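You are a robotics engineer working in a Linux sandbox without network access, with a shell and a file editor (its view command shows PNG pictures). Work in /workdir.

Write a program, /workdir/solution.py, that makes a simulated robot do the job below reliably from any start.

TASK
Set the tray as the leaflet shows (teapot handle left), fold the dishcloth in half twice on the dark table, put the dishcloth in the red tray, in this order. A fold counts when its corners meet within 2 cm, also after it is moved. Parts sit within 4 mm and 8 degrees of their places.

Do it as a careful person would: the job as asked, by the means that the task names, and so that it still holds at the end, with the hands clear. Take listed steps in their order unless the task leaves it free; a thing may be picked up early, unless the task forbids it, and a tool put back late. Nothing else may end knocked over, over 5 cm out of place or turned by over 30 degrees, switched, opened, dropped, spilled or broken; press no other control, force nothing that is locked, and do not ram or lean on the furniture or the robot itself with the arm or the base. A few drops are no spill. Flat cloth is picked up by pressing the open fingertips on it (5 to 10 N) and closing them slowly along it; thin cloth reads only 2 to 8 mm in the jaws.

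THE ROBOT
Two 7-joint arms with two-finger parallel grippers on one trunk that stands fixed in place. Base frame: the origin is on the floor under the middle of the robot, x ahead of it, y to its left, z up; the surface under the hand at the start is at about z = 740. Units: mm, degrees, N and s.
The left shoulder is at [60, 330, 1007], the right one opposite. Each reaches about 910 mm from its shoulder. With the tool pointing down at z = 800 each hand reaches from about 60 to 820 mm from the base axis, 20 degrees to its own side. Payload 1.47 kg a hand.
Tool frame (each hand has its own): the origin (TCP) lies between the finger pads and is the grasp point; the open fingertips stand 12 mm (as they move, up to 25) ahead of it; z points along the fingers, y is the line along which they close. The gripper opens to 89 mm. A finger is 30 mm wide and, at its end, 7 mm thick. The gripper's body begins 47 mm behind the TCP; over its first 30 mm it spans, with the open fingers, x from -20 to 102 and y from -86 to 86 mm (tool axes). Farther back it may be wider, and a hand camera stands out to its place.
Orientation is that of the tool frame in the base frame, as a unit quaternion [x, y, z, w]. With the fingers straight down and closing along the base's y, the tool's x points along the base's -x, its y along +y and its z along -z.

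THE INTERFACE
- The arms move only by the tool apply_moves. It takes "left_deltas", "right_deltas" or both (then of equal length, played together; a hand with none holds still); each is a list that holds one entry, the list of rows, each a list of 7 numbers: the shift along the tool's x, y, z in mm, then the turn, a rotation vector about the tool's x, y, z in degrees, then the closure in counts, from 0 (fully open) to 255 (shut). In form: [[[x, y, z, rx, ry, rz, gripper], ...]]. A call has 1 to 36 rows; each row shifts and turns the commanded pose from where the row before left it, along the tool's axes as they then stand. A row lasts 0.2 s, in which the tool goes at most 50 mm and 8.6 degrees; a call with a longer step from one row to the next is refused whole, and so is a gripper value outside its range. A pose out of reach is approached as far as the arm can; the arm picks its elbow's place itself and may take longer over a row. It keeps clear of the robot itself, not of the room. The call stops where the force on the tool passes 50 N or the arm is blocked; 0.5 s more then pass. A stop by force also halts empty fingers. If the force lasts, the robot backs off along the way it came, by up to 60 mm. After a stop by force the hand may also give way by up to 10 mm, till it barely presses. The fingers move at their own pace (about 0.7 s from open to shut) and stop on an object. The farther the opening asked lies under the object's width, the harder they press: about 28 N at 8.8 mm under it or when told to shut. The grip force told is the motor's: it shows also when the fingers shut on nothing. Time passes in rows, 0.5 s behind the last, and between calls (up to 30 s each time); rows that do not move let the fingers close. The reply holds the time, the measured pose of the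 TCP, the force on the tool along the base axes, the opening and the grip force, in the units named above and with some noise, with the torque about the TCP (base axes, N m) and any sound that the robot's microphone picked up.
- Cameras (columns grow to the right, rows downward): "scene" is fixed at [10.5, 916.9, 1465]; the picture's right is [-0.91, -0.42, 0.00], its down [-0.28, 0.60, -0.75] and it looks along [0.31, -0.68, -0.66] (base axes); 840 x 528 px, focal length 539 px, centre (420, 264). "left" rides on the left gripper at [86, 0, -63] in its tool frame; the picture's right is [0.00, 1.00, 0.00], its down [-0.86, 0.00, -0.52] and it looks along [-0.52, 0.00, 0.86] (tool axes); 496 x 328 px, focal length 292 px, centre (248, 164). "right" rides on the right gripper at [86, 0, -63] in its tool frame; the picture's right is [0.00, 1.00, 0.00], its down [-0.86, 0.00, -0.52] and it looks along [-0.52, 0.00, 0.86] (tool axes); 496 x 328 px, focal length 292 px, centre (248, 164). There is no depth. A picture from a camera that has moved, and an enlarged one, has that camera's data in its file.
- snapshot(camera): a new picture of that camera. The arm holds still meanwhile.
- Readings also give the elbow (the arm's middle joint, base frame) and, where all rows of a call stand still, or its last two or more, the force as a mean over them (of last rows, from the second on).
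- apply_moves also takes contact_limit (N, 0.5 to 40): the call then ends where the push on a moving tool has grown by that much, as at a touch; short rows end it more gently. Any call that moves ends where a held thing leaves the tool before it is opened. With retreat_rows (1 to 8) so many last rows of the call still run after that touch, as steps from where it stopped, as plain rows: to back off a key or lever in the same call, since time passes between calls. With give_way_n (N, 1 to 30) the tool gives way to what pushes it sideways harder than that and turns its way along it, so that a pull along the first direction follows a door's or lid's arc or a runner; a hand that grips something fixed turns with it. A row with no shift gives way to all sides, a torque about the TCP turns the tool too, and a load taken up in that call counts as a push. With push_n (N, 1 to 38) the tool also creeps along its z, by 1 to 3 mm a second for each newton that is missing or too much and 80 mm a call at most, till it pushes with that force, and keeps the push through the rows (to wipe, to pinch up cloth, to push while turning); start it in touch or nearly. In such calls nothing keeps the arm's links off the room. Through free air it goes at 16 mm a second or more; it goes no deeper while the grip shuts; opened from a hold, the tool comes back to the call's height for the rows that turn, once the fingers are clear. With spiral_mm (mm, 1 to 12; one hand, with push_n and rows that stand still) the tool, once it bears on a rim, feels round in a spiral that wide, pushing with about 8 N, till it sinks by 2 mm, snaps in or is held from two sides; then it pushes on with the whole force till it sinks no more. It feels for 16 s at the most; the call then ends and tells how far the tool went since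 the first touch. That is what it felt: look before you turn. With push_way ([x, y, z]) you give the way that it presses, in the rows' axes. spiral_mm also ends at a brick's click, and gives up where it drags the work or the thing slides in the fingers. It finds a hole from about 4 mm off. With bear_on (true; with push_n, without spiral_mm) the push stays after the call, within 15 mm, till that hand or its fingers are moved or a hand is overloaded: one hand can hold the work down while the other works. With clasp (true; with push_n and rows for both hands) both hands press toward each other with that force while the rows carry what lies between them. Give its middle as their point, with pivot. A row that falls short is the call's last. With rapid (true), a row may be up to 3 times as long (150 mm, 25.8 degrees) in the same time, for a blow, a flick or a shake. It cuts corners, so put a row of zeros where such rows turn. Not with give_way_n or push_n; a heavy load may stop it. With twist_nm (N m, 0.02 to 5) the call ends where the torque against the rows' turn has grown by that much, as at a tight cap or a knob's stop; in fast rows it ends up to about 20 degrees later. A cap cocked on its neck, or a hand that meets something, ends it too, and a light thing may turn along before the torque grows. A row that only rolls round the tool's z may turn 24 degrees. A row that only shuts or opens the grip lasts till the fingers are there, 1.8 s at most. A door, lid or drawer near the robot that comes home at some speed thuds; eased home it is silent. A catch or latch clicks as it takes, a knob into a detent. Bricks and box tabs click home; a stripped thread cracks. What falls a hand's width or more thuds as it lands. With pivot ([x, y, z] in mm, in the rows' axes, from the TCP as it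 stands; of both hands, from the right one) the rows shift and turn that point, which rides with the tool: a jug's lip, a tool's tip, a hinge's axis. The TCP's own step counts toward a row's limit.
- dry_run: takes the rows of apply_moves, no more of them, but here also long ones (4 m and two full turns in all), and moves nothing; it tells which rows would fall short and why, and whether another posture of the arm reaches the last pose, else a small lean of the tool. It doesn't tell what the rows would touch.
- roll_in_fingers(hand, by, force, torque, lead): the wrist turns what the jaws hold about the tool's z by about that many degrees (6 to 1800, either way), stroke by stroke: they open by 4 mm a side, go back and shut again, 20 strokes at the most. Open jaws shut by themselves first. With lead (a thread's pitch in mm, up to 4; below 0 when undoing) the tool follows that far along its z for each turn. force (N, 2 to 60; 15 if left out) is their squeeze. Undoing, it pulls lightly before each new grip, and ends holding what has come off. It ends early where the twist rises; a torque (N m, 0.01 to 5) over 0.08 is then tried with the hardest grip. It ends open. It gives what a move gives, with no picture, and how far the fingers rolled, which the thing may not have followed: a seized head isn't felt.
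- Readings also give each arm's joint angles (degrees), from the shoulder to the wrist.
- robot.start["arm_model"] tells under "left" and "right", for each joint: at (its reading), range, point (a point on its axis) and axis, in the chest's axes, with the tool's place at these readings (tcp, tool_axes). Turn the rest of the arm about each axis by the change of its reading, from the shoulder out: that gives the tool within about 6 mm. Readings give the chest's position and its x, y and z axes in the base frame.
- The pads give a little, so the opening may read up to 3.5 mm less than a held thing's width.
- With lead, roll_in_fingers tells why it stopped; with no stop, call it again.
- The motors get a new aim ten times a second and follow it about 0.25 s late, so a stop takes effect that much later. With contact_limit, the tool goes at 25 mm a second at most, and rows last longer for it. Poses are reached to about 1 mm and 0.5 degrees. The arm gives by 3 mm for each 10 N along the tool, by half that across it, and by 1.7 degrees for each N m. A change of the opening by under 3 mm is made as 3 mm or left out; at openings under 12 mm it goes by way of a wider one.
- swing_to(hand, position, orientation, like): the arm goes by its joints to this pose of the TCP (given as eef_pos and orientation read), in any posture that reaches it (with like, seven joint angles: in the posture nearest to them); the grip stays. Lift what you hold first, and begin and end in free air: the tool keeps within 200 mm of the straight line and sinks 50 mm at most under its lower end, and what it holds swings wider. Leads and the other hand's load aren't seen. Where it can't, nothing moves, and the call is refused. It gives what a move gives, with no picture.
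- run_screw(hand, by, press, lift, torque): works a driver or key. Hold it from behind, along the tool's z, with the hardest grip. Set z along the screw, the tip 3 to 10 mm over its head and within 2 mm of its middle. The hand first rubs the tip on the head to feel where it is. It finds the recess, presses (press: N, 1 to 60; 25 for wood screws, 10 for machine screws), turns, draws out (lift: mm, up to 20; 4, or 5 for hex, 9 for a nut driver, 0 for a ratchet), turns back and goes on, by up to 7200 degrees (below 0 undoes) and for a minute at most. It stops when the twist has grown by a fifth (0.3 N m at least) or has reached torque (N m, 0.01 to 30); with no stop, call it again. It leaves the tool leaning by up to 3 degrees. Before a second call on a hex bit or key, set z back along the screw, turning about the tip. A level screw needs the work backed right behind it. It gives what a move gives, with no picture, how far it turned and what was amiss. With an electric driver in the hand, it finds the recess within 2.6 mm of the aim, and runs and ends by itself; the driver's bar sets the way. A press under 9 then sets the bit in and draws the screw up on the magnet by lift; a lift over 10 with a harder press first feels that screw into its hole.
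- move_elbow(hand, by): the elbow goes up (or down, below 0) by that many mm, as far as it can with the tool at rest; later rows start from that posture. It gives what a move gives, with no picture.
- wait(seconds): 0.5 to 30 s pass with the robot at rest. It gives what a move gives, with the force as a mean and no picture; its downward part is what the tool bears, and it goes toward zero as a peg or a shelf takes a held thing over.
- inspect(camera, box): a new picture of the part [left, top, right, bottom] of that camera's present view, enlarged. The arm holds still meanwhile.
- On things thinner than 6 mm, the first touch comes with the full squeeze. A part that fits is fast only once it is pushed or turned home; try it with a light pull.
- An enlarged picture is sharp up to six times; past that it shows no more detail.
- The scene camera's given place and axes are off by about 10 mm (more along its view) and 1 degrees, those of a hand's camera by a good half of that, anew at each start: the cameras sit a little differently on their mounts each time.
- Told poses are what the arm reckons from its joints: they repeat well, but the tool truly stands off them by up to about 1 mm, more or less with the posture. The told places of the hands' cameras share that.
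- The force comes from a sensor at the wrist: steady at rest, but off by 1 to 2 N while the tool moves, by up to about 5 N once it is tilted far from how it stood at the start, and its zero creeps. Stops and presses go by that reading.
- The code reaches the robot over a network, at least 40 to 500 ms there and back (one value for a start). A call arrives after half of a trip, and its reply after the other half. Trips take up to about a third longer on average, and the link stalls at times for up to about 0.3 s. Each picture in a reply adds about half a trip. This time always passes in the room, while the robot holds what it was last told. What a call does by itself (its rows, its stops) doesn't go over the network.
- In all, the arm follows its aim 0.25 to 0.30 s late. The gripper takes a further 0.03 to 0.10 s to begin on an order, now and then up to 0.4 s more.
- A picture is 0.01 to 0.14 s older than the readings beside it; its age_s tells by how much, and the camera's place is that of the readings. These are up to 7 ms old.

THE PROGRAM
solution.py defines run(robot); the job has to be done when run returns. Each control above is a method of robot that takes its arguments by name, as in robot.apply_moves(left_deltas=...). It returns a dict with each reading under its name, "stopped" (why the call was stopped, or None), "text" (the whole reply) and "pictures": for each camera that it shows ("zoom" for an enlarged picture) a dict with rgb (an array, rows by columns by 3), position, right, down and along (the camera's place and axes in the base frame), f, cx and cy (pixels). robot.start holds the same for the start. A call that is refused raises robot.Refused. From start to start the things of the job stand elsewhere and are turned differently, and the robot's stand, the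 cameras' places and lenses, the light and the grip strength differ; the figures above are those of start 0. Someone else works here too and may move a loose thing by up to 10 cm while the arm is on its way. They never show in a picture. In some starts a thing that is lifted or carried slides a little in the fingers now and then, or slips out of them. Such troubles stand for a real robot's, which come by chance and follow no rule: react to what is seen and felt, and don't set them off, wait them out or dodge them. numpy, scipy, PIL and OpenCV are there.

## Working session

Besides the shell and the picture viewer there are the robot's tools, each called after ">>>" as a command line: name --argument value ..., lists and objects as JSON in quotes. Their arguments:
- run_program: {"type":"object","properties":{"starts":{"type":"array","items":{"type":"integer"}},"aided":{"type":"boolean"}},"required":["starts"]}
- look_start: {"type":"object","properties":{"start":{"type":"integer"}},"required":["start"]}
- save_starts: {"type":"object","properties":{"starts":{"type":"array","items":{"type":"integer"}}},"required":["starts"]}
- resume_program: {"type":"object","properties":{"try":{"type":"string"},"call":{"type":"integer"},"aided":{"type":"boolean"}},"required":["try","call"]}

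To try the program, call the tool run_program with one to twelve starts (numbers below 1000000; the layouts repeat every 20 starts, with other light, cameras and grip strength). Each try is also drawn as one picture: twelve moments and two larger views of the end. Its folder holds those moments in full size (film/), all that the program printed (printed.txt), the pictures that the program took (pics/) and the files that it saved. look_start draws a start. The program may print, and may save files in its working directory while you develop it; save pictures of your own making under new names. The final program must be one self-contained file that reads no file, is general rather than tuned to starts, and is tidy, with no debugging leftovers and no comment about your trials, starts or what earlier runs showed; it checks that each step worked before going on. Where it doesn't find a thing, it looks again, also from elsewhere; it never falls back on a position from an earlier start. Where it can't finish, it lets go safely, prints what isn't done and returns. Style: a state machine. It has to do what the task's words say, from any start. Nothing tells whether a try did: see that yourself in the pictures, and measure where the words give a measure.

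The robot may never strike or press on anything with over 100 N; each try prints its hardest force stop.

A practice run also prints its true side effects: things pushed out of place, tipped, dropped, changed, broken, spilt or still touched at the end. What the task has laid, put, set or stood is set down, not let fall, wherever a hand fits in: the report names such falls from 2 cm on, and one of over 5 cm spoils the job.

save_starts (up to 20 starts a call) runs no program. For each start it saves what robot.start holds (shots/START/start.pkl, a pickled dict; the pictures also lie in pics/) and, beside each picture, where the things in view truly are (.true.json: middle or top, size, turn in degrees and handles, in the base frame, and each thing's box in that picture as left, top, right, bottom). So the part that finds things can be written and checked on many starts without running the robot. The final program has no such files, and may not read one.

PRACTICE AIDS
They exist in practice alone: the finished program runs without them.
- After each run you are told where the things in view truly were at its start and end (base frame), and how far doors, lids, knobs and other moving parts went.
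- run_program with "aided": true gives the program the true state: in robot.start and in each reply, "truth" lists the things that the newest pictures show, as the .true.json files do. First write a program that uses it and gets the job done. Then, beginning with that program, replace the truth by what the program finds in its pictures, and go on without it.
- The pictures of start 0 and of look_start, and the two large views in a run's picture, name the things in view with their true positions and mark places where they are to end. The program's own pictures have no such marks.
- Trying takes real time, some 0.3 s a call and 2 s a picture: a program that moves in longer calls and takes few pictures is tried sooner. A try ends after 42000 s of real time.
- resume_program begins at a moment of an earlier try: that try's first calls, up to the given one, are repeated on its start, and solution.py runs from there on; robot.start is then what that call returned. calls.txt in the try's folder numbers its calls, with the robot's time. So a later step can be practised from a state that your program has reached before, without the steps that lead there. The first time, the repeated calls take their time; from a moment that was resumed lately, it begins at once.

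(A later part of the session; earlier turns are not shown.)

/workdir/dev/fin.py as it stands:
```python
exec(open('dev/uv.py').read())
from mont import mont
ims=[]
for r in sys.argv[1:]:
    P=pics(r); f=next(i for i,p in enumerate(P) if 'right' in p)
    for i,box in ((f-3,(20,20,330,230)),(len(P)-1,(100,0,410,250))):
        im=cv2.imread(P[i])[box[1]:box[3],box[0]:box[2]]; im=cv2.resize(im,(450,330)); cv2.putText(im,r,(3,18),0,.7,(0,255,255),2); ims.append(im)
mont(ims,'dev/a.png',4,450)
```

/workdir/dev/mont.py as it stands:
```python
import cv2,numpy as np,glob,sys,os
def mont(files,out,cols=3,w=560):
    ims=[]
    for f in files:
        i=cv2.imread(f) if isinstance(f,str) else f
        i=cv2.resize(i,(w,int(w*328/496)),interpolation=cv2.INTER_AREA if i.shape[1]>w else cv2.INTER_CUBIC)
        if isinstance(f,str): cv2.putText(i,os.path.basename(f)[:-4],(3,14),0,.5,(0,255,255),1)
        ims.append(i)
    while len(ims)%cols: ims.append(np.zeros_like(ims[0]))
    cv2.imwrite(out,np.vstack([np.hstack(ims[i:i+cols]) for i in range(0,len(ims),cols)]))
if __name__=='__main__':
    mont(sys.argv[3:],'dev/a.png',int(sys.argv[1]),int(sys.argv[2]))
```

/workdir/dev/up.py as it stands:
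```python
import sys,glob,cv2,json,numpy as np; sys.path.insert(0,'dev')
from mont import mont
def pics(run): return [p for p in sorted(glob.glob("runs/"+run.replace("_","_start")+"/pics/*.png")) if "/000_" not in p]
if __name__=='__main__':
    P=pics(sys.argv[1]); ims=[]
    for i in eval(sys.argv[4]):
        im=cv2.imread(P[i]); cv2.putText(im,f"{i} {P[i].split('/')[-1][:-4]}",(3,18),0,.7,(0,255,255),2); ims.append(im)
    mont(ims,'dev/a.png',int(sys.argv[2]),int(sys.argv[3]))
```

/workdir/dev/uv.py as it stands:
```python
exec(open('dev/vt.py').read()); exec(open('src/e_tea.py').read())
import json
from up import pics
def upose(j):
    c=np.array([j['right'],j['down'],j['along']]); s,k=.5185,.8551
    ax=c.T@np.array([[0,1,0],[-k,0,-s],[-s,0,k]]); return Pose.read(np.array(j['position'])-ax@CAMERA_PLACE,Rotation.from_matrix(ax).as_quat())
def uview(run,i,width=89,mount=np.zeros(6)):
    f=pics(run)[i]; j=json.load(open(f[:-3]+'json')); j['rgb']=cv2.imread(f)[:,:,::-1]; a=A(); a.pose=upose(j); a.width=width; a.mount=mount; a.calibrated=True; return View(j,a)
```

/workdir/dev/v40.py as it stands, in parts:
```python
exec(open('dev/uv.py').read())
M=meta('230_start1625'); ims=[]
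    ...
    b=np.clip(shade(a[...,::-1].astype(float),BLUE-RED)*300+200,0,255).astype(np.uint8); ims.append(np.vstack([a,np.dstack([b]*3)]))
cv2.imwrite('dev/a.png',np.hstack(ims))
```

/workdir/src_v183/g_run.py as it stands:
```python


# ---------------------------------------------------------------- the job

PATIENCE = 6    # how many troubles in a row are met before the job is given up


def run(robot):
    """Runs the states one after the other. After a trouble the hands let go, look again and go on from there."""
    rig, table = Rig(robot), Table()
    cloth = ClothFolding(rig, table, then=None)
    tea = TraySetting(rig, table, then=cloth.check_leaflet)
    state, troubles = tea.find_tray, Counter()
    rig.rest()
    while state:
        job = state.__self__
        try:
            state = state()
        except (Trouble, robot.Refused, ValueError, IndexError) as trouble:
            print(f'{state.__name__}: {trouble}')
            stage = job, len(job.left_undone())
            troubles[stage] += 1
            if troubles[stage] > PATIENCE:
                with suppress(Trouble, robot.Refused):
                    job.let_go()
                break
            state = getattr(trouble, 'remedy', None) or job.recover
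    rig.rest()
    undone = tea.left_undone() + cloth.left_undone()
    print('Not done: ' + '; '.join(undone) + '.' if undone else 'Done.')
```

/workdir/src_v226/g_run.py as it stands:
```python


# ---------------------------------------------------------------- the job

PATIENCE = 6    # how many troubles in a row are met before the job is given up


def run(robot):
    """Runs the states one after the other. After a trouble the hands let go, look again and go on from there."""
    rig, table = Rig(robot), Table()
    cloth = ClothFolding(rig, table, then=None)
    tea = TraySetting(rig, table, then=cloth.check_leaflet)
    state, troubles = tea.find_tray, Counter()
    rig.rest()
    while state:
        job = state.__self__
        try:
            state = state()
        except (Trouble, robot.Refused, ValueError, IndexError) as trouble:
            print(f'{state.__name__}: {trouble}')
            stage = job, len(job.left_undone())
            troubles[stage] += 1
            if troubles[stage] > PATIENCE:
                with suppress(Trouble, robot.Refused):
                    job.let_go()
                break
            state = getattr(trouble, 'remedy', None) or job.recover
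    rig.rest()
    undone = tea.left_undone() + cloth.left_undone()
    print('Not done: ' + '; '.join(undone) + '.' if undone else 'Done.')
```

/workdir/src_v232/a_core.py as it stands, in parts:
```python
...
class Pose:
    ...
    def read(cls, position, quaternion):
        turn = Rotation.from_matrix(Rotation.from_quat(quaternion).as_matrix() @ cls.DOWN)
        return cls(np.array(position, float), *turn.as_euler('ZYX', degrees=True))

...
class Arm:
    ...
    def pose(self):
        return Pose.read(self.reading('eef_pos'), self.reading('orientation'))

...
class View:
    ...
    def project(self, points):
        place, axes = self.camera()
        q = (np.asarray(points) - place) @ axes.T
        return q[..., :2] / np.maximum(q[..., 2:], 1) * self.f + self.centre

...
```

>>> run_program --starts '[1700,1701,1702,1703,1705,1707,1710,1713,1714,1716,1718,1719]'

```text
start 1700: the program ran to its end; ended at 674 s after 321 calls; force stops 0; side effects: none; picture: runs/232_start1700/film.png
truly, at the start (base frame, mm): clay teapot middle [306.0, 307.0, 772.0], turned 4.0 degrees; tea strainer middle [249.0, 138.0, 758.0], turned 90.0 degrees; teapot lid middle [247.0, 55.0, 756.0], turned 78.0 degrees; green tea caddy middle [328.0, 168.0, 775.0], turned 87.0 degrees; caddy lid middle [338.0, 66.0, 750.0], turned 70.0 degrees; tasting cup middle [541.0, 437.0, 765.0], turned 134.0 degrees; tasting cup middle [255.0, 472.0, 765.0], turned -59.0 degrees; tasting cup middle [371.0, 447.0, 765.0], turned 74.0 degrees; tasting cup middle [432.0, 537.0, 765.0], turned -119.0 degrees; dishcloth middle [378.0, -133.0, 741.0], its own corners [[205.0, 13.0, 741.0], [200.0, -261.0, 741.0], [543.0, -273.0, 741.0], [548.0, 1.0, 742.0]], 100%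 lying open; dark table top [530.0, 0.0, 740.0], turned -90.0 degrees; towel basket top [400.0, -400.0, 745.0], turned -90.0 degrees; red end cap middle [400.0, 785.0, 753.0], turned 90.0 degrees; red end cap middle [400.0, 840.0, 753.0], turned 90.0 degrees; orange offer flag middle [480.0, 800.0, 773.0], turned -90.0 degrees; spacer tube middle [430.0, 910.0, 766.0], turned 90.0 degrees
truly, at the end (base frame, mm): clay teapot middle [532.0, 272.0, 780.0], turned 180.0 degrees; tea strainer middle [521.0, 245.0, 796.0], turned 97.0 degrees; teapot lid middle [522.0, 245.0, 823.0], turned 138.0 degrees; green tea caddy middle [525.0, 138.0, 783.0], turned 77.0 degrees; caddy lid middle [526.0, 137.0, 814.0], turned 81.0 degrees; tasting cup middle [433.0, 194.0, 773.0], turned 25.0 degrees; tasting cup middle [434.0, 257.0, 773.0], turned 141.0 degrees; tasting cup middle [433.0, 130.0, 773.0], turned 24.0 degrees; tasting cup middle [433.0, 321.0, 773.0], turned -59.0 degrees; dishcloth middle [407.0, -402.0, 749.0], its own corners [[329.0, -330.0, 748.0], [330.0, -333.0, 753.0], [330.0, -342.0, 755.0], [334.0, -335.0, 746.0]], 27% lying open; dark table top [530.0, 0.0, 740.0], turned -90.0 degrees; towel basket top [400.0, -400.0, 745.0], turned -90.0 degrees; red tray middle [400.0, -400.0, 755.0], turned -90.0 degrees; bamboo tea tray middle [485.0, 225.0, 748.0], turned -90.0 degrees
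grip: the teapot does not stand where it was sought
Done.

start 1701: the program ran to its end; ended at 793 s after 383 calls; force stops 0; side effects: none; picture: runs/232_start1701/film.png
truly, at the start (base frame, mm): clay teapot middle [367.0, 294.0, 772.0], turned 1.0 degrees; tea strainer middle [361.0, 162.0, 758.0], turned 104.0 degrees; teapot lid middle [327.0, 77.0, 756.0], turned 90.0 degrees; green tea caddy middle [452.0, 164.0, 775.0], turned 94.0 degrees; caddy lid middle [431.0, 60.0, 750.0], turned 97.0 degrees; tasting cup middle [380.0, 542.0, 765.0], turned 46.0 degrees; tasting cup middle [772.0, 397.0, 765.0], turned 54.0 degrees; tasting cup middle [527.0, 416.0, 765.0], turned 47.0 degrees; tasting cup middle [376.0, 451.0, 765.0], turned -14.0 degrees; dishcloth middle [466.0, -130.0, 741.0], its own corners [[286.0, 7.0, 741.0], [295.0, -266.0, 741.0], [638.0, -261.0, 741.0], [629.0, 12.0, 742.0]], 100% lying open; dark table top [630.0, 0.0, 740.0], turned -90.0 degrees; towel basket top [500.0, -400.0, 745.0], turned -90.0 degrees; red tray middle [500.0, -400.0, 755.0], turned -90.0 degrees; bamboo tea tray middle [585.0, 225.0, 748.0], turned -90.0 degrees
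truly, at the end (base frame, mm): clay teapot middle [631.0, 272.0, 780.0], turned 180.0 degrees; teapot lid middle [620.0, 245.0, 823.0], turned -109.0 degrees; green tea caddy middle [626.0, 137.0, 783.0], turned 80.0 degrees; caddy lid middle [626.0, 137.0, 814.0], turned 117.0 degrees; tasting cup middle [533.0, 322.0, 773.0], turned 106.0 degrees; tasting cup middle [534.0, 257.0, 773.0], turned 53.0 degrees; dishcloth middle [498.0, -404.0, 749.0], its own corners [[410.0, -338.0, 748.0], [415.0, -341.0, 753.0], [415.0, -351.0, 752.0], [420.0, -343.0, 746.0]], 28% lying open; towel basket top [500.0, -400.0, 745.0], turned -90.0 degrees; red tray middle [500.0, -400.0, 755.0], turned -90.0 degrees; bamboo tea tray middle [585.0, 225.0, 748.0], turned -90.0 degrees
grip: the teapot does not stand where it was sought
carry: a move did not get through (stopped in row 9 (left hand): the held thing left the tool; the commanded pose is now the measured one)
Done.

start 1702: the program ran to its end; ended at 521 s after 303 calls; force stops 0; side effects: none; picture: runs/232_start1702/film.png
truly, at the start (base frame, mm): clay teapot middle [375.0, 211.0, 772.0], turned -2.0 degrees; tea strainer middle [344.0, 62.0, 758.0], turned 84.0 degrees; teapot lid middle [353.0, -33.0, 756.0], turned 116.0 degrees; green tea caddy middle [441.0, 55.0, 775.0], turned 96.0 degrees; caddy lid middle [507.0, -53.0, 750.0], turned 87.0 degrees; tasting cup middle [590.0, 319.0, 765.0], turned 133.0 degrees; tasting cup middle [591.0, 432.0, 765.0], turned -9.0 degrees; tasting cup middle [502.0, 367.0, 765.0], turned 27.0 degrees; tasting cup middle [339.0, 375.0, 765.0], turned -117.0 degrees; dishcloth middle [491.0, -248.0, 741.0], its own corners [[317.0, -104.0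, 741.0], [314.0, -377.0, 741.0], [657.0, -386.0, 741.0], [660.0, -112.0, 742.0]], 100% lying open; dark table top [630.0, -100.0, 740.0], turned -90.0 degrees; towel basket top [500.0, -500.0, 745.0], turned -90.0 degrees; bamboo tea tray middle [585.0, 125.0, 748.0], turned -90.0 degrees; tea tray leaflet middle [826.0, 163.0, 873.0], turned -94.0 degrees; red tray middle [500.0, -500.0, 755.0], turned -90.0 degrees
truly, at the end (base frame, mm): clay teapot middle [633.0, 171.0, 780.0], turned 179.0 degrees; teapot lid middle [619.0, 144.0, 823.0], turned -174.0 degrees; tasting cup middle [533.0, 29.0, 773.0], turned 103.0 degrees; tasting cup middle [533.0, 158.0, 773.0], turned -69.0 degrees; tasting cup middle [533.0, 94.0, 773.0], turned -82.0 degrees; tasting cup middle [533.0, 220.0, 773.0], turned -37.0 degrees; dishcloth middle [499.0, -502.0, 749.0], its own corners [[414.0, -433.0, 748.0], [414.0, -439.0, 755.0], [418.0, -450.0, 755.0], [423.0, -438.0, 746.0]], 29% lying open; red tray middle [500.0, -500.0, 755.0], turned -90.0 degrees; orange offer flag middle [580.0, 700.0, 773.0], turned -90.0 degrees; bamboo tea tray middle [585.0, 125.0, 748.0], turned -90.0 degrees
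Done.

start 1703: the program ran to its end; ended at 568 s after 306 calls; force stops 0; side effects: none; picture: runs/232_start1703/film.png
truly, at the start (base frame, mm): clay teapot middle [342.0, 243.0, 772.0], turned 0.0 degrees; tea strainer middle [280.0, 109.0, 758.0], turned 87.0 degrees; teapot lid middle [292.0, 17.0, 756.0], turned 76.0 degrees; green tea caddy middle [379.0, 102.0, 775.0], turned -90.0 degrees; caddy lid middle [397.0, 20.0, 750.0], turned 89.0 degrees; tasting cup middle [560.0, 429.0, 765.0], turned 93.0 degrees; tasting cup middle [354.0, 486.0, 765.0], turned -78.0 degrees; tasting cup middle [367.0, 405.0, 765.0], turned -51.0 degrees; tasting cup middle [637.0, 383.0, 765.0], turned -152.0 degrees; dishcloth middle [498.0, -189.0, 741.0], its own corners [[325.0, -43.0, 741.0], [320.0, -317.0, 741.0], [663.0, -329.0, 741.0], [668.0, -55.0, 742.0]], 100% lying open; dark table top [580.0, -50.0, 740.0], turned -90.0 degrees; bamboo tea tray middle [535.0, 175.0, 748.0], turned -90.0 degrees; red tray middle [450.0, -450.0, 755.0], turned -90.0 degrees; tea tray leaflet middle [799.0, 195.0, 873.0], turned -89.0 degrees
truly, at the end (base frame, mm): clay teapot middle [583.0, 222.0, 780.0], turned 179.0 degrees; teapot lid middle [569.0, 195.0, 823.0], turned 156.0 degrees; tasting cup middle [483.0, 208.0, 773.0], turned 33.0 degrees; tasting cup middle [483.0, 271.0, 773.0], turned -17.0 degrees; tasting cup middle [483.0, 143.0, 773.0], turned 158.0 degrees; tasting cup middle [483.0, 79.0, 773.0], turned 38.0 degrees; dishcloth middle [452.0, -456.0, 749.0], its own corners [[366.0, -387.0, 748.0], [374.0, -388.0, 753.0], [372.0, -401.0, 752.0], [375.0, -392.0, 746.0]], 27% lying open; towel basket top [450.0, -450.0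, 745.0], turned -90.0 degrees; red tray middle [450.0, -450.0, 755.0], turned -90.0 degrees; bamboo tea tray middle [535.0, 175.0, 748.0], turned -90.0 degrees; orange offer flag middle [530.0, 750.0, 773.0], turned -90.0 degrees
Done.

start 1705: the program ran to its end; ended at 612 s after 344 calls; force stops 0; side effects: none; picture: runs/232_start1705/film.png
truly, at the start (base frame, mm): clay teapot middle [386.0, 216.0, 772.0], turned -7.0 degrees; tea strainer middle [338.0, 55.0, 758.0], turned 78.0 degrees; teapot lid middle [352.0, -30.0, 756.0], turned 93.0 degrees; green tea caddy middle [577.0, -61.0, 775.0], turned 97.0 degrees; caddy lid middle [438.0, 27.0, 750.0], turned 71.0 degrees; tasting cup middle [504.0, 313.0, 765.0], turned 44.0 degrees; tasting cup middle [345.0, 348.0, 765.0], turned 137.0 degrees; tasting cup middle [607.0, 304.0, 765.0], turned -170.0 degrees; tasting cup middle [635.0, 379.0, 765.0], turned -80.0 degrees; dishcloth middle [478.0, -239.0, 741.0], its own corners [[303.0, -96.0, 741.0], [302.0, -369.0, 741.0], [645.0, -376.0, 741.0], [646.0, -103.0, 742.0]], 100% lying open; dark table top [630.0, -100.0, 740.0], turned -90.0 degrees; towel basket top [500.0, -500.0, 745.0], turned -90.0 degrees; bamboo tea tray middle [585.0, 125.0, 748.0], turned -90.0 degrees; red tray middle [500.0, -500.0, 755.0], turned -90.0 degrees
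truly, at the end (base frame, mm): clay teapot middle [633.0, 171.0, 780.0], turned 179.0 degrees; tea strainer middle [620.0, 145.0, 796.0], turned 97.0 degrees; teapot lid middle [620.0, 145.0, 823.0], turned 122.0 degrees; green tea caddy middle [626.0, 38.0, 783.0], turned 98.0 degrees; caddy lid middle [626.0, 38.0, 814.0], turned 71.0 degrees; tasting cup middle [533.0, 94.0, 773.0], turned -66.0 degrees; tasting cup middle [533.0, 157.0, 773.0], turned 87.0 degrees; tasting cup middle [533.0, 30.0, 773.0], turned 109.0 degrees; tasting cup middle [534.0, 220.0, 773.0], turned -1.0 degrees; dishcloth middle [503.0, -500.0, 749.0], its own corners [[421.0, -431.0, 748.0], [427.0, -436.0, 753.0], [420.0, -445.0, 755.0], [428.0, -435.0, 746.0]], 27% lying open; dark table top [630.0, -100.0, 740.0], turned -90.0 degrees; towel basket top [500.0, -500.0, 745.0], turned -90.0 degrees; red tray middle [500.0, -500.0, 755.0], turned -90.0 degrees; red end cap middle [500.0, 685.0, 753.0], turned 90.0 degrees; orange offer flag middle [580.0, 700.0, 773.0], turned -90.0 degrees; red end cap middle [500.0, 740.0, 753.0], turned 90.0 degrees
grip: the cup does not stand where it was sought
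Done.

start 1707: the program ran to its end; ended at 559 s after 293 calls; force stops 0; side effects: none; picture: runs/232_start1707/film.png
truly, at the start (base frame, mm): clay teapot middle [389.0, 343.0, 772.0], turned -6.0 degrees; tea strainer middle [338.0, 209.0, 758.0], turned 98.0 degrees; teapot lid middle [331.0, 126.0, 756.0], turned 94.0 degrees; green tea caddy middle [435.0, 199.0, 775.0], turned 83.0 degrees; caddy lid middle [452.0, 122.0, 750.0], turned 83.0 degrees; tasting cup middle [645.0, 489.0, 765.0], turned 62.0 degrees; tasting cup middle [624.0, 588.0, 765.0], turned 146.0 degrees; tasting cup middle [429.0, 483.0, 765.0], turned -67.0 degrees; tasting cup middle [451.0, 575.0, 765.0], turned -150.0 degrees; dishcloth middle [532.0, -86.0, 741.0], its own corners [[365.0, 67.0, 741.0], [349.0, -206.0, 741.0], [691.0, -232.0, 741.0], [707.0, 41.0, 742.0]], 100% lying open; dark table top [630.0, 50.0, 740.0], turned -90.0 degrees; towel basket top [500.0, -350.0, 745.0], turned -90.0 degrees; red tray middle [500.0, -350.0, 755.0], turned -90.0 degrees; red end cap middle [500.0, 835.0, 753.0], turned 90.0 degrees
truly, at the end (base frame, mm): clay teapot middle [632.0, 323.0, 780.0], turned -179.0 degrees; teapot lid middle [621.0, 295.0, 823.0], turned -166.0 degrees; tasting cup middle [533.0, 371.0, 773.0], turned -144.0 degrees; dishcloth middle [500.0, -350.0, 749.0], its own corners [[414.0, -283.0, 748.0], [424.0, -284.0, 753.0], [418.0, -294.0, 756.0], [423.0, -287.0, 746.0]], 29% lying open; dark table top [630.0, 50.0, 740.0], turned -90.0 degrees; towel basket top [500.0, -350.0, 745.0], turned -90.0 degrees; red tray middle [500.0, -350.0, 755.0], turned -90.0 degrees; bamboo tea tray middle [585.0, 275.0, 748.0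], turned -90.0 degrees
Done.

start 1710: the program ran to its end; ended at 555 s after 309 calls; force stops 0; side effects: none; picture: runs/232_start1710/film.png
truly, at the start (base frame, mm): clay teapot middle [274.0, 381.0, 772.0], turned -10.0 degrees; tea strainer middle [232.0, 251.0, 758.0], turned 99.0 degrees; teapot lid middle [245.0, 170.0, 756.0], turned 87.0 degrees; green tea caddy middle [549.0, 506.0, 775.0], turned -78.0 degrees; caddy lid middle [341.0, 224.0, 750.0], turned 94.0 degrees; tasting cup middle [315.0, 514.0, 765.0], turned -79.0 degrees; tasting cup middle [650.0, 605.0, 765.0], turned -61.0 degrees; tasting cup middle [460.0, 543.0, 765.0], turned 46.0 degrees; tasting cup middle [345.0, 623.0, 765.0], turned 60.0 degrees; dishcloth middle [428.0, -33.0, 741.0], its own corners [[243.0, 97.0, 741.0], [261.0, -175.0, 741.0], [604.0, -158.0, 741.0], [586.0, 115.0, 742.0]], 100% lying open; dark table top [530.0, 100.0, 740.0], turned -90.0 degrees; towel basket top [400.0, -300.0, 745.0], turned -90.0 degrees; red end cap middle [400.0, 885.0, 753.0], turned 90.0 degrees; bamboo tea tray middle [485.0, 325.0, 748.0], turned -90.0 degrees; red end cap middle [400.0, 940.0, 753.0], turned 90.0 degrees; tea tray leaflet middle [721.0, 326.0, 873.0], turned -96.0 degrees
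truly, at the end (base frame, mm): clay teapot middle [531.0, 372.0, 780.0], turned -179.0 degrees; tasting cup middle [434.0, 229.0, 773.0], turned -139.0 degrees; tasting cup middle [433.0, 421.0, 773.0], turned -82.0 degrees; tasting cup middle [433.0, 293.0, 773.0], turned -83.0 degrees; tasting cup middle [433.0, 357.0, 773.0], turned 140.0 degrees; dishcloth middle [397.0, -299.0, 749.0], its own corners [[307.0, -237.0, 748.0], [316.0, -237.0, 751.0], [316.0, -247.0, 752.0], [317.0, -241.0, 746.0]], 28% lying open; towel basket top [400.0, -300.0, 745.0], turned -90.0 degrees; bamboo tea tray middle [485.0, 325.0, 748.0], turned -90.0 degrees; red tray middle [400.0, -300.0, 755.0], turned -90.0 degrees; tea tray leaflet middle [721.0, 326.0, 873.0], turned -96.0 degrees
Done.

start 1713: the program ran to its end; ended at 776 s after 387 calls; force stops 0; side effects: none; picture: runs/232_start1713/film.png
truly, at the start (base frame, mm): clay teapot middle [390.0, 189.0, 772.0], turned 8.0 degrees; tea strainer middle [340.0, 51.0, 758.0], turned 86.0 degrees; teapot lid middle [352.0, -31.0, 756.0], turned 77.0 degrees; green tea caddy middle [459.0, 329.0, 775.0], turned 45.0 degrees; caddy lid middle [443.0, -57.0, 750.0], turned 99.0 degrees; tasting cup middle [448.0, 44.0, 765.0], turned -40.0 degrees; tasting cup middle [720.0, 437.0, 765.0], turned 57.0 degrees; tasting cup middle [565.0, 303.0, 765.0], turned 85.0 degrees; tasting cup middle [360.0, 340.0, 765.0], turned -176.0 degrees; dishcloth middle [511.0, -225.0, 741.0], its own corners [[339.0, -79.0, 741.0], [333.0, -352.0, 741.0], [676.0, -365.0, 741.0], [681.0, -92.0, 742.0]], 100% lying open; dark table top [630.0, -100.0, 740.0], turned -90.0 degrees; towel basket top [500.0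, -500.0, 745.0], turned -90.0 degrees; bamboo tea tray middle [585.0, 125.0, 748.0], turned -90.0 degrees; tea tray leaflet middle [807.0, 31.0, 873.0], turned -84.0 degrees; red tray middle [500.0, -500.0, 755.0], turned -90.0 degrees
truly, at the end (base frame, mm): clay teapot middle [631.0, 172.0, 780.0], turned 179.0 degrees; teapot lid middle [620.0, 144.0, 823.0], turned 107.0 degrees; green tea caddy middle [626.0, 36.0, 783.0], turned -14.0 degrees; caddy lid middle [627.0, 36.0, 817.0], turned 137.0 degrees; tasting cup middle [534.0, 29.0, 773.0], turned -30.0 degrees; tasting cup middle [533.0, 222.0, 773.0], turned 137.0 degrees; tasting cup middle [532.0, 93.0, 773.0], turned -81.0 degrees; tasting cup middle [533.0, 157.0, 773.0], turned 134.0 degrees; dishcloth middle [500.0, -503.0, 749.0], its own corners [[413.0, -434.0, 748.0], [422.0, -435.0, 754.0], [421.0, -447.0, 751.0], [425.0, -439.0, 746.0]], 28% lying open; dark table top [630.0, -100.0, 740.0], turned -90.0 degrees; towel basket top [500.0, -500.0, 745.0], turned -90.0 degrees; red tray middle [500.0, -500.0, 755.0], turned -90.0 degrees; red end cap middle [500.0, 685.0, 753.0], turned 90.0 degrees; orange offer flag middle [580.0, 700.0, 773.0], turned -90.0 degrees; red end cap middle [500.0, 740.0, 753.0], turned 90.0 degrees; bamboo tea tray middle [585.0, 125.0, 748.0], turned -90.0 degrees
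carry: a move did not get through (stopped in row 10 (left hand): the held thing left the tool; the commanded pose is now the measured one)
park: the cup had to be stood on a free spot
Done.

start 1714: the program ran to its end; ended at 586 s after 296 calls; force stops 0; side effects: none; picture: runs/232_start1714/film.png
truly, at the start (base frame, mm): clay teapot middle [271.0, 303.0, 772.0], turned 4.0 degrees; tea strainer middle [247.0, 175.0, 758.0], turned 94.0 degrees; teapot lid middle [251.0, 66.0, 756.0], turned 104.0 degrees; green tea caddy middle [336.0, 170.0, 775.0], turned 93.0 degrees; tasting cup middle [304.0, 458.0, 765.0], turned 5.0 degrees; tasting cup middle [396.0, 458.0, 765.0], turned 99.0 degrees; tasting cup middle [492.0, 535.0, 765.0], turned 172.0 degrees; tasting cup middle [624.0, 448.0, 765.0], turned 69.0 degrees; dishcloth middle [389.0, -140.0, 741.0], its own corners [[216.0, 5.0, 741.0], [211.0, -268.0, 741.0], [554.0, -279.0, 741.0], [559.0, -6.0, 742.0]], 100% lying open; dark table top [530.0, 0.0, 740.0], turned -90.0 degrees; towel basket top [400.0, -400.0, 745.0], turned -90.0 degrees; bamboo tea tray middle [485.0, 225.0, 748.0], turned -90.0 degrees; tea tray leaflet middle [719.0, 122.0, 873.0], turned -100.0 degrees; red tray middle [400.0, -400.0, 755.0], turned -90.0 degrees
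truly, at the end (base frame, mm): clay teapot middle [532.0, 271.0, 780.0], turned 179.0 degrees; tea strainer middle [519.0, 245.0, 796.0], turned 126.0 degrees; teapot lid middle [518.0, 244.0, 823.0], turned 174.0 degrees; green tea caddy middle [525.0, 136.0, 783.0], turned 82.0 degrees; caddy lid middle [525.0, 136.0, 814.0], turned 68.0 degrees; tasting cup middle [432.0, 193.0, 773.0], turned -125.0 degrees; tasting cup middle [433.0, 128.0, 773.0], turned 48.0 degrees; tasting cup middle [433.0, 321.0, 773.0], turned -128.0 degrees; tasting cup middle [433.0, 257.0, 773.0], turned -171.0 degrees; dishcloth middle [401.0, -403.0, 749.0], its own corners [[317.0, -335.0, 748.0], [322.0, -337.0, 752.0], [321.0, -347.0, 753.0], [325.0, -341.0, 746.0]], 28% lying open; dark table top [530.0, 0.0, 740.0], turned -90.0 degrees; towel basket top [400.0, -400.0, 745.0], turned -90.0 degrees; red tray middle [400.0, -400.0, 755.0], turned -90.0 degrees; bamboo tea tray middle [485.0, 225.0, 748.0], turned -90.0 degrees
Done.

start 1716: the program ran to its end; ended at 703 s after 339 calls; force stops 0; side effects: none; picture: runs/232_start1716/film.png
truly, at the start (base frame, mm): clay teapot middle [411.0, 280.0, 772.0], turned -1.0 degrees; tea strainer middle [344.0, 159.0, 758.0], turned 100.0 degrees; teapot lid middle [352.0, 78.0, 756.0], turned 87.0 degrees; green tea caddy middle [447.0, 143.0, 775.0], turned 93.0 degrees; caddy lid middle [433.0, 55.0, 750.0], turned 81.0 degrees; tasting cup middle [353.0, 433.0, 765.0], turned 66.0 degrees; tasting cup middle [582.0, 520.0, 765.0], turned -10.0 degrees; tasting cup middle [582.0, 414.0, 765.0], turned -98.0 degrees; tasting cup middle [445.0, 468.0, 765.0], turned -119.0 degrees; dishcloth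 middle [528.0, -133.0, 741.0], its own corners [[346.0, 1.0, 741.0], [359.0, -272.0, 741.0], [702.0, -261.0, 741.0], [689.0, 12.0, 742.0]], 100% lying open; dark table top [630.0, 0.0, 740.0], turned -90.0 degrees; towel basket top [500.0, -400.0, 745.0], turned -90.0 degrees; red tray middle [500.0, -400.0, 755.0], turned -90.0 degrees; bamboo tea tray middle [585.0, 225.0, 748.0], turned -90.0 degrees; tea tray leaflet middle [856.0, 174.0, 873.0], turned -90.0 degrees
truly, at the end (base frame, mm): clay teapot middle [632.0, 271.0, 780.0], turned 177.0 degrees; teapot lid middle [620.0, 245.0, 823.0], turned -173.0 degrees; green tea caddy middle [625.0, 137.0, 783.0], turned 83.0 degrees; caddy lid middle [626.0, 137.0, 814.0], turned 102.0 degrees; tasting cup middle [533.0, 257.0, 773.0], turned 176.0 degrees; tasting cup middle [533.0, 321.0, 773.0], turned 60.0 degrees; tasting cup middle [533.0, 130.0, 773.0], turned -128.0 degrees; tasting cup middle [533.0, 194.0, 773.0], turned 121.0 degrees; dishcloth middle [501.0, -402.0, 749.0], its own corners [[415.0, -333.0, 748.0], [421.0, -336.0, 751.0], [422.0, -346.0, 752.0], [425.0, -339.0, 746.0]], 28% lying open; dark table top [630.0, 0.0, 740.0], turned -90.0 degrees; towel basket top [500.0, -400.0, 745.0], turned -90.0 degrees; red tray middle [500.0, -400.0, 755.0], turned -90.0 degrees; bamboo tea tray middle [585.0, 225.0, 748.0], turned -90.0 degrees
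carry: a move did not get through (stopped in row 5 (left hand): the held thing left the tool; the commanded pose is now the measured one)
Done.

start 1718: the program ran to its end; ended at 654 s after 345 calls; force stops 0; side effects: none; picture: runs/232_start1718/film.png
truly, at the start (base frame, mm): clay teapot middle [393.0, 223.0, 772.0], turned -93.0 degrees; tea strainer middle [355.0, 73.0, 758.0], turned 76.0 degrees; teapot lid middle [366.0, -45.0, 756.0], turned 94.0 degrees; green tea caddy middle [455.0, 119.0, 775.0], turned 0.0 degrees; caddy lid middle [442.0, -32.0, 750.0], turned 90.0 degrees; tasting cup middle [500.0, 327.0, 765.0], turned 2.0 degrees; tasting cup middle [337.0, 438.0, 765.0], turned -24.0 degrees; tasting cup middle [567.0, 440.0, 765.0], turned 68.0 degrees; tasting cup middle [484.0, 415.0, 765.0], turned -104.0 degrees; dishcloth middle [469.0, -234.0, 741.0], its own corners [[301.0, -83.0, 741.0], [287.0, -356.0, 741.0], [630.0, -379.0, 741.0], [643.0, -105.0, 742.0]], 100% lying open; dark table top [630.0, -100.0, 740.0], turned -90.0 degrees; towel basket top [500.0, -500.0, 745.0], turned -90.0 degrees; bamboo tea tray middle [585.0, 125.0, 748.0], turned -90.0 degrees; red tray middle [500.0, -500.0, 755.0], turned -90.0 degrees
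truly, at the end (base frame, mm): clay teapot middle [631.0, 172.0, 780.0], turned -178.0 degrees; teapot lid middle [620.0, 146.0, 823.0], turned 124.0 degrees; green tea caddy middle [626.0, 37.0, 783.0], turned 2.0 degrees; caddy lid middle [626.0, 36.0, 815.0], turned 92.0 degrees; tasting cup middle [532.0, 29.0, 773.0], turned -39.0 degrees; tasting cup middle [533.0, 221.0, 773.0], turned 76.0 degrees; tasting cup middle [533.0, 158.0, 773.0], turned 8.0 degrees; tasting cup middle [532.0, 93.0, 773.0], turned 146.0 degrees; dishcloth middle [501.0, -502.0, 749.0], its own corners [[415.0, -431.0, 748.0], [424.0, -433.0, 752.0], [425.0, -444.0, 753.0], [426.0, -436.0, 746.0]], 28% lying open; dark table top [630.0, -100.0, 740.0], turned -90.0 degrees; towel basket top [500.0, -500.0, 745.0], turned -90.0 degrees; red tray middle [500.0, -500.0, 755.0], turned -90.0 degrees; red end cap middle [500.0, 685.0, 753.0], turned 90.0 degrees; orange offer flag middle [580.0, 700.0, 773.0], turned -90.0 degrees; bamboo tea tray middle [585.0, 125.0, 748.0], turned -90.0 degrees
grip: the caddy does not stand where it was sought
Done.

start 1719: the program ran to its end; ended at 616 s after 294 calls; force stops 0; side effects: none; picture: runs/232_start1719/film.png
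truly, at the start (base frame, mm): clay teapot middle [387.0, 286.0, 772.0], turned 165.0 degrees; tea strainer middle [362.0, 157.0, 758.0], turned 91.0 degrees; teapot lid middle [331.0, 69.0, 756.0], turned 98.0 degrees; green tea caddy middle [448.0, 158.0, 775.0], turned 94.0 degrees; caddy lid middle [415.0, 41.0, 750.0], turned -2.0 degrees; tasting cup middle [335.0, 411.0, 765.0], turned 88.0 degrees; tasting cup middle [352.0, 527.0, 765.0], turned -109.0 degrees; tasting cup middle [557.0, 455.0, 765.0], turned -63.0 degrees; tasting cup middle [702.0, 424.0, 765.0], turned -118.0 degrees; dishcloth middle [489.0, -125.0, 741.0], its own corners [[316.0, 20.0, 741.0], [311.0, -253.0, 741.0], [654.0, -264.0, 741.0], [659.0, 9.0, 742.0]], 100% lying open; dark table top [630.0, 0.0, 740.0], turned -90.0 degrees; towel basket top [500.0, -400.0, 745.0], turned -90.0 degrees; bamboo tea tray middle [585.0, 225.0, 748.0], turned -90.0 degrees; red tray middle [500.0, -400.0, 755.0], turned -90.0 degrees
truly, at the end (base frame, mm): clay teapot middle [632.0, 272.0, 780.0], turned 180.0 degrees; teapot lid middle [621.0, 246.0, 823.0], turned 128.0 degrees; green tea caddy middle [626.0, 138.0, 783.0], turned 72.0 degrees; caddy lid middle [626.0, 138.0, 814.0], turned 16.0 degrees; tasting cup middle [533.0, 258.0, 773.0], turned 18.0 degrees; tasting cup middle [533.0, 321.0, 773.0], turned -49.0 degrees; tasting cup middle [533.0, 130.0, 773.0], turned -93.0 degrees; tasting cup middle [533.0, 194.0, 773.0], turned 62.0 degrees; dishcloth middle [501.0, -400.0, 749.0], its own corners [[416.0, -331.0, 748.0], [420.0, -334.0, 753.0], [422.0, -343.0, 753.0], [425.0, -336.0, 746.0]], 28% lying open; dark table top [630.0, 0.0, 740.0], turned -90.0 degrees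; towel basket top [500.0, -400.0, 745.0], turned -90.0 degrees; red tray middle [500.0, -400.0, 755.0], turned -90.0 degrees; bamboo tea tray middle [585.0, 225.0, 748.0], turned -90.0 degrees
Done.
```

```bash
cd /workdir && cat > dev/v41.py <<'E'
exec(open('dev/uv.py').read())
run=sys.argv[1]; c=np.array(eval(sys.argv[2]),float); P=pics(run); ims=[]; on=False
for i in range(len(P)):
    if 'right' in P[i]: break
    v=uview(run,i); x,y=v.project(c); d=np.linalg.norm(v.told_place-c)
    if 755<v.pose.p[2]<775: on=True; x,y,d=248,200,100
    if not(on and 20<x<476 and 20<y<308) or len(ims)>=16 or d>330 or not v.clear[int(y),int(x)] and d>150: continue
    s=int(292*100/d); im=cv2.getRectSubPix(v.rgb[...,::-1].astype(np.uint8).copy(),(s,s),(x,y)); im=cv2.resize(im,(220,220),interpolation=cv2.INTER_CUBIC)
    cv2.putText(im,f'{i} {v.pose.p.round().astype(int).tolist()} y{v.pose.yaw:.0f} p{v.pose.pitch:.0f}',(1,12),0,.38,(0,255,255),1); ims.append(im)
while len(ims)%8: ims.append(ims[0]*0)
cv2.imwrite('dev/a.png',np.vstack([np.hstack(ims[k:k+8]) for k in range(0,len(ims),8)]))
E
python3 dev/v41.py 232_1713 "(626,36,812)"
```

```text
(no output)
```

View /workdir/dev/a.png

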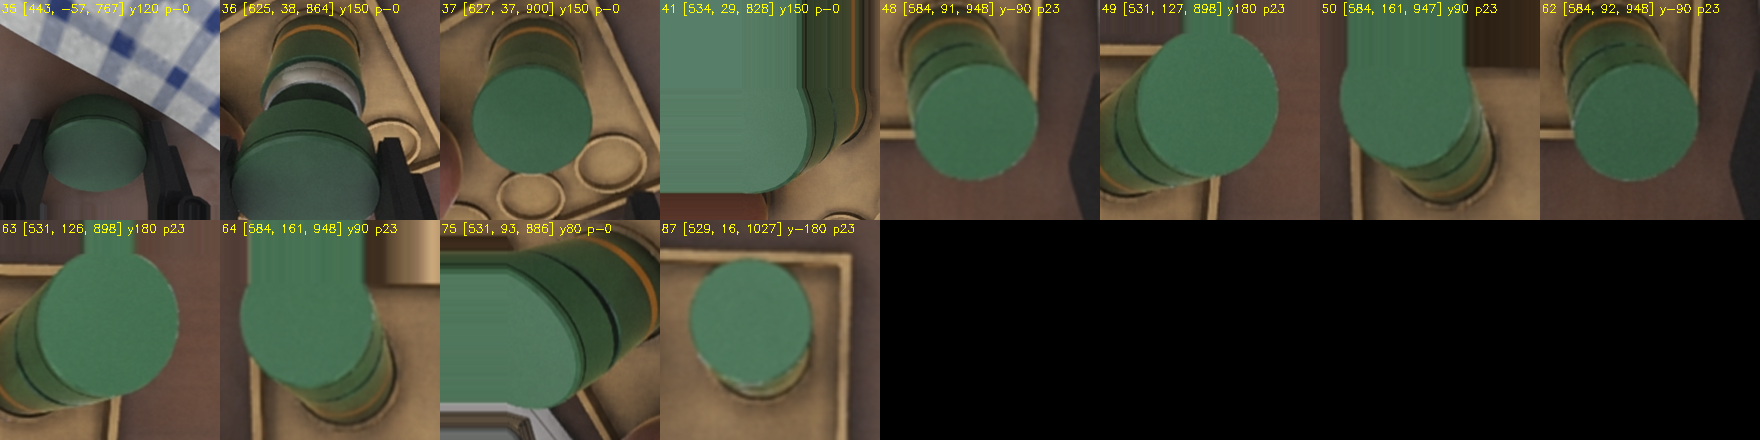

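```bash
cd /workdir && md5sum solution.py && wc solution.py && python3 dev/fin.py 232_1701 232_1702 232_1703 232_1707 232_1710 && ls runs | tail -15
```

```text
c1f349df4523701fdcfb955ece9356cf  solution.py
  2138  12583 104175 solution.py
229_start1630
230_start1625
231_start1625
232_start1700
232_start1701
232_start1702
232_start1703
232_start1705
232_start1707
232_start1710
232_start1713
232_start1714
232_start1716
232_start1718
232_start1719
```

View /workdir/dev/a.png

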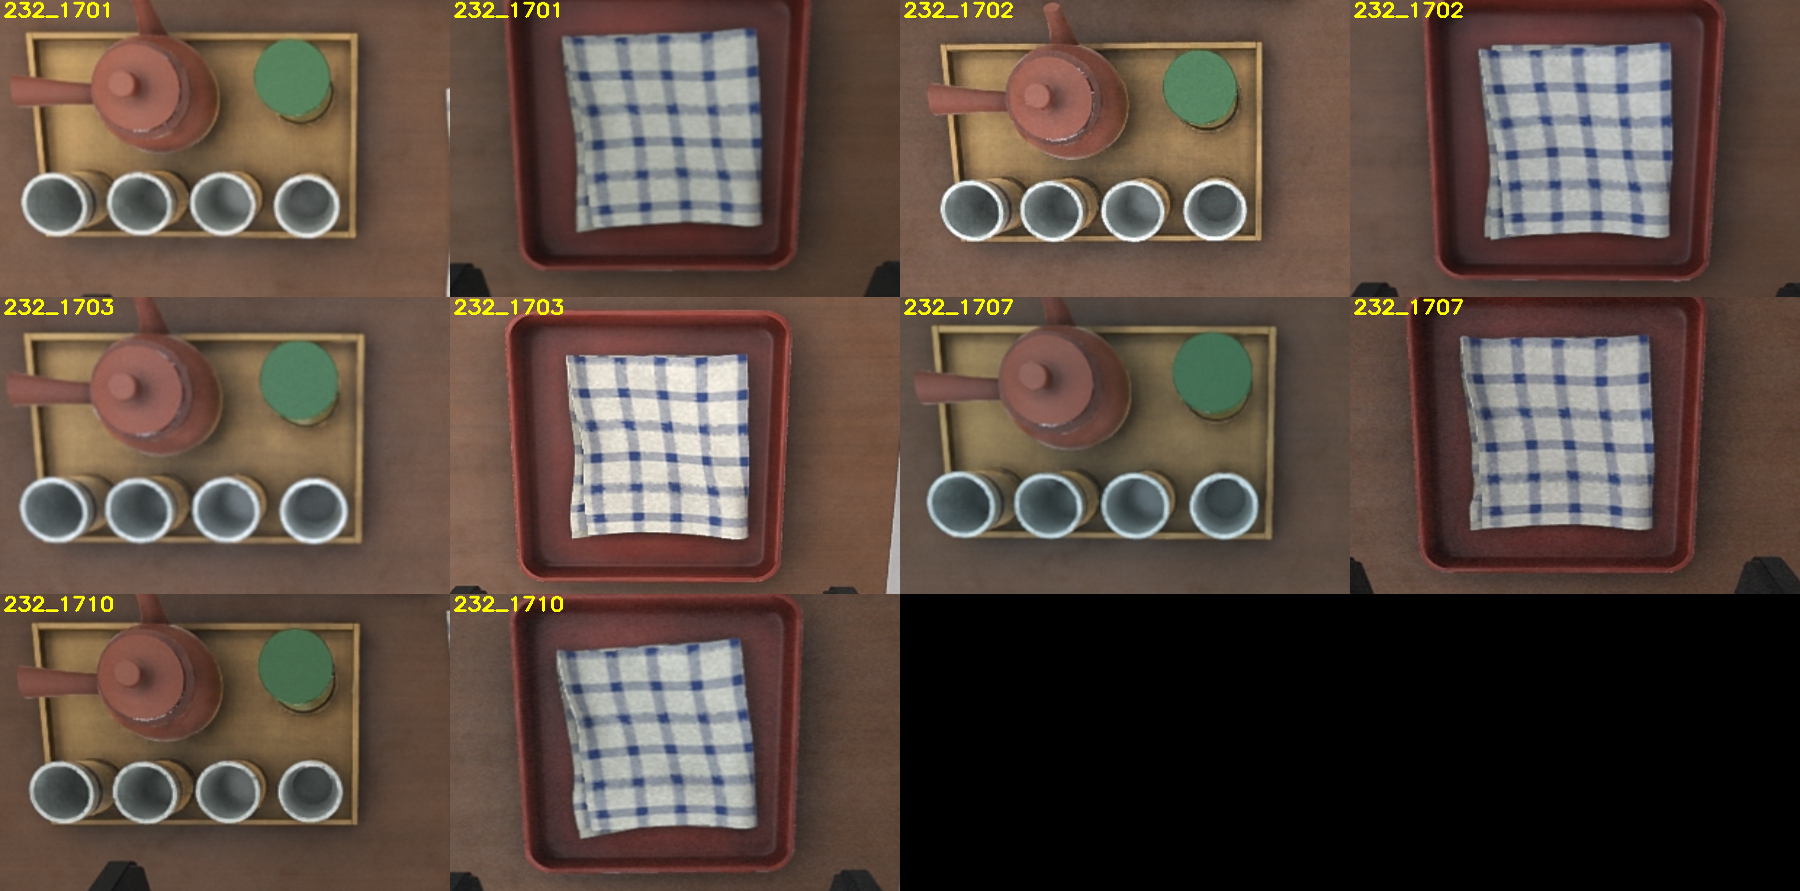

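```bash
cd /workdir && cat dev/tt.sh dev/cn.sh; cat dev/rd3.txt | cut -c1-1200; echo; sh dev/cn.sh 232_1713 37; cat runs/232_start1713/printed.txt; cat src/g_run.py
```

```text
cd /workdir; (cat src/[a-g]_*.py dev/devtools.py dev/pars.py dev/hook.py dev/t0.py; printf "RD="; cat dev/rd3.txt; echo; echo "def exp(rig):"; echo "    job=tea_of(rig); L,R=rig.left,rig.right; $1") > solution.py; python3 -c "import solution"
grep snapshot /workdir/runs/$(echo $1 | sed s/_/_start/)/calls.txt | sed -n "$(($2+1))p"
{233.0: {'mount': [0.57, 0.06, -7.11, -0.07, -0.01, 0.13], 'tray': [585, 125, 740], 'done': 1, 'spots': [[338, 55, 740], [400, 195, 740]]}}

122 237.4 s snapshot
carry: a move did not get through (stopped in row 10 (left hand): the held thing left the tool; the commanded pose is now the measured one)
park: the cup had to be stood on a free spot
Done.


# ---------------------------------------------------------------- the job

PATIENCE = 8    # how many troubles in a row are met before the job is given up


def run(robot):
    """Runs the states one after the other. After a trouble the hands let go, look again and go on from there."""
    rig, table = Rig(robot), Table()
    cloth = ClothFolding(rig, table, then=None)
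    tea = TraySetting(rig, table, then=cloth.check_leaflet)
    state, troubles = tea.find_tray, Counter()
    rig.rest()
    while state:
        job = state.__self__
        try:
            state = state()
        except (Trouble, robot.Refused, ValueError, IndexError) as trouble:
            print(f'{state.__name__}: {trouble}')
            stage = job, len(job.left_undone())
            troubles[stage] += 1
            if troubles[stage] > PATIENCE:
                with suppress(Trouble, robot.Refused):
                    job.let_go()
                break
            state = getattr(trouble, 'remedy', None) or job.recover
    rig.rest()
    undone = tea.left_undone() + cloth.left_undone()
    print('Not done: ' + '; '.join(undone) + '.' if undone else 'Done.')
```

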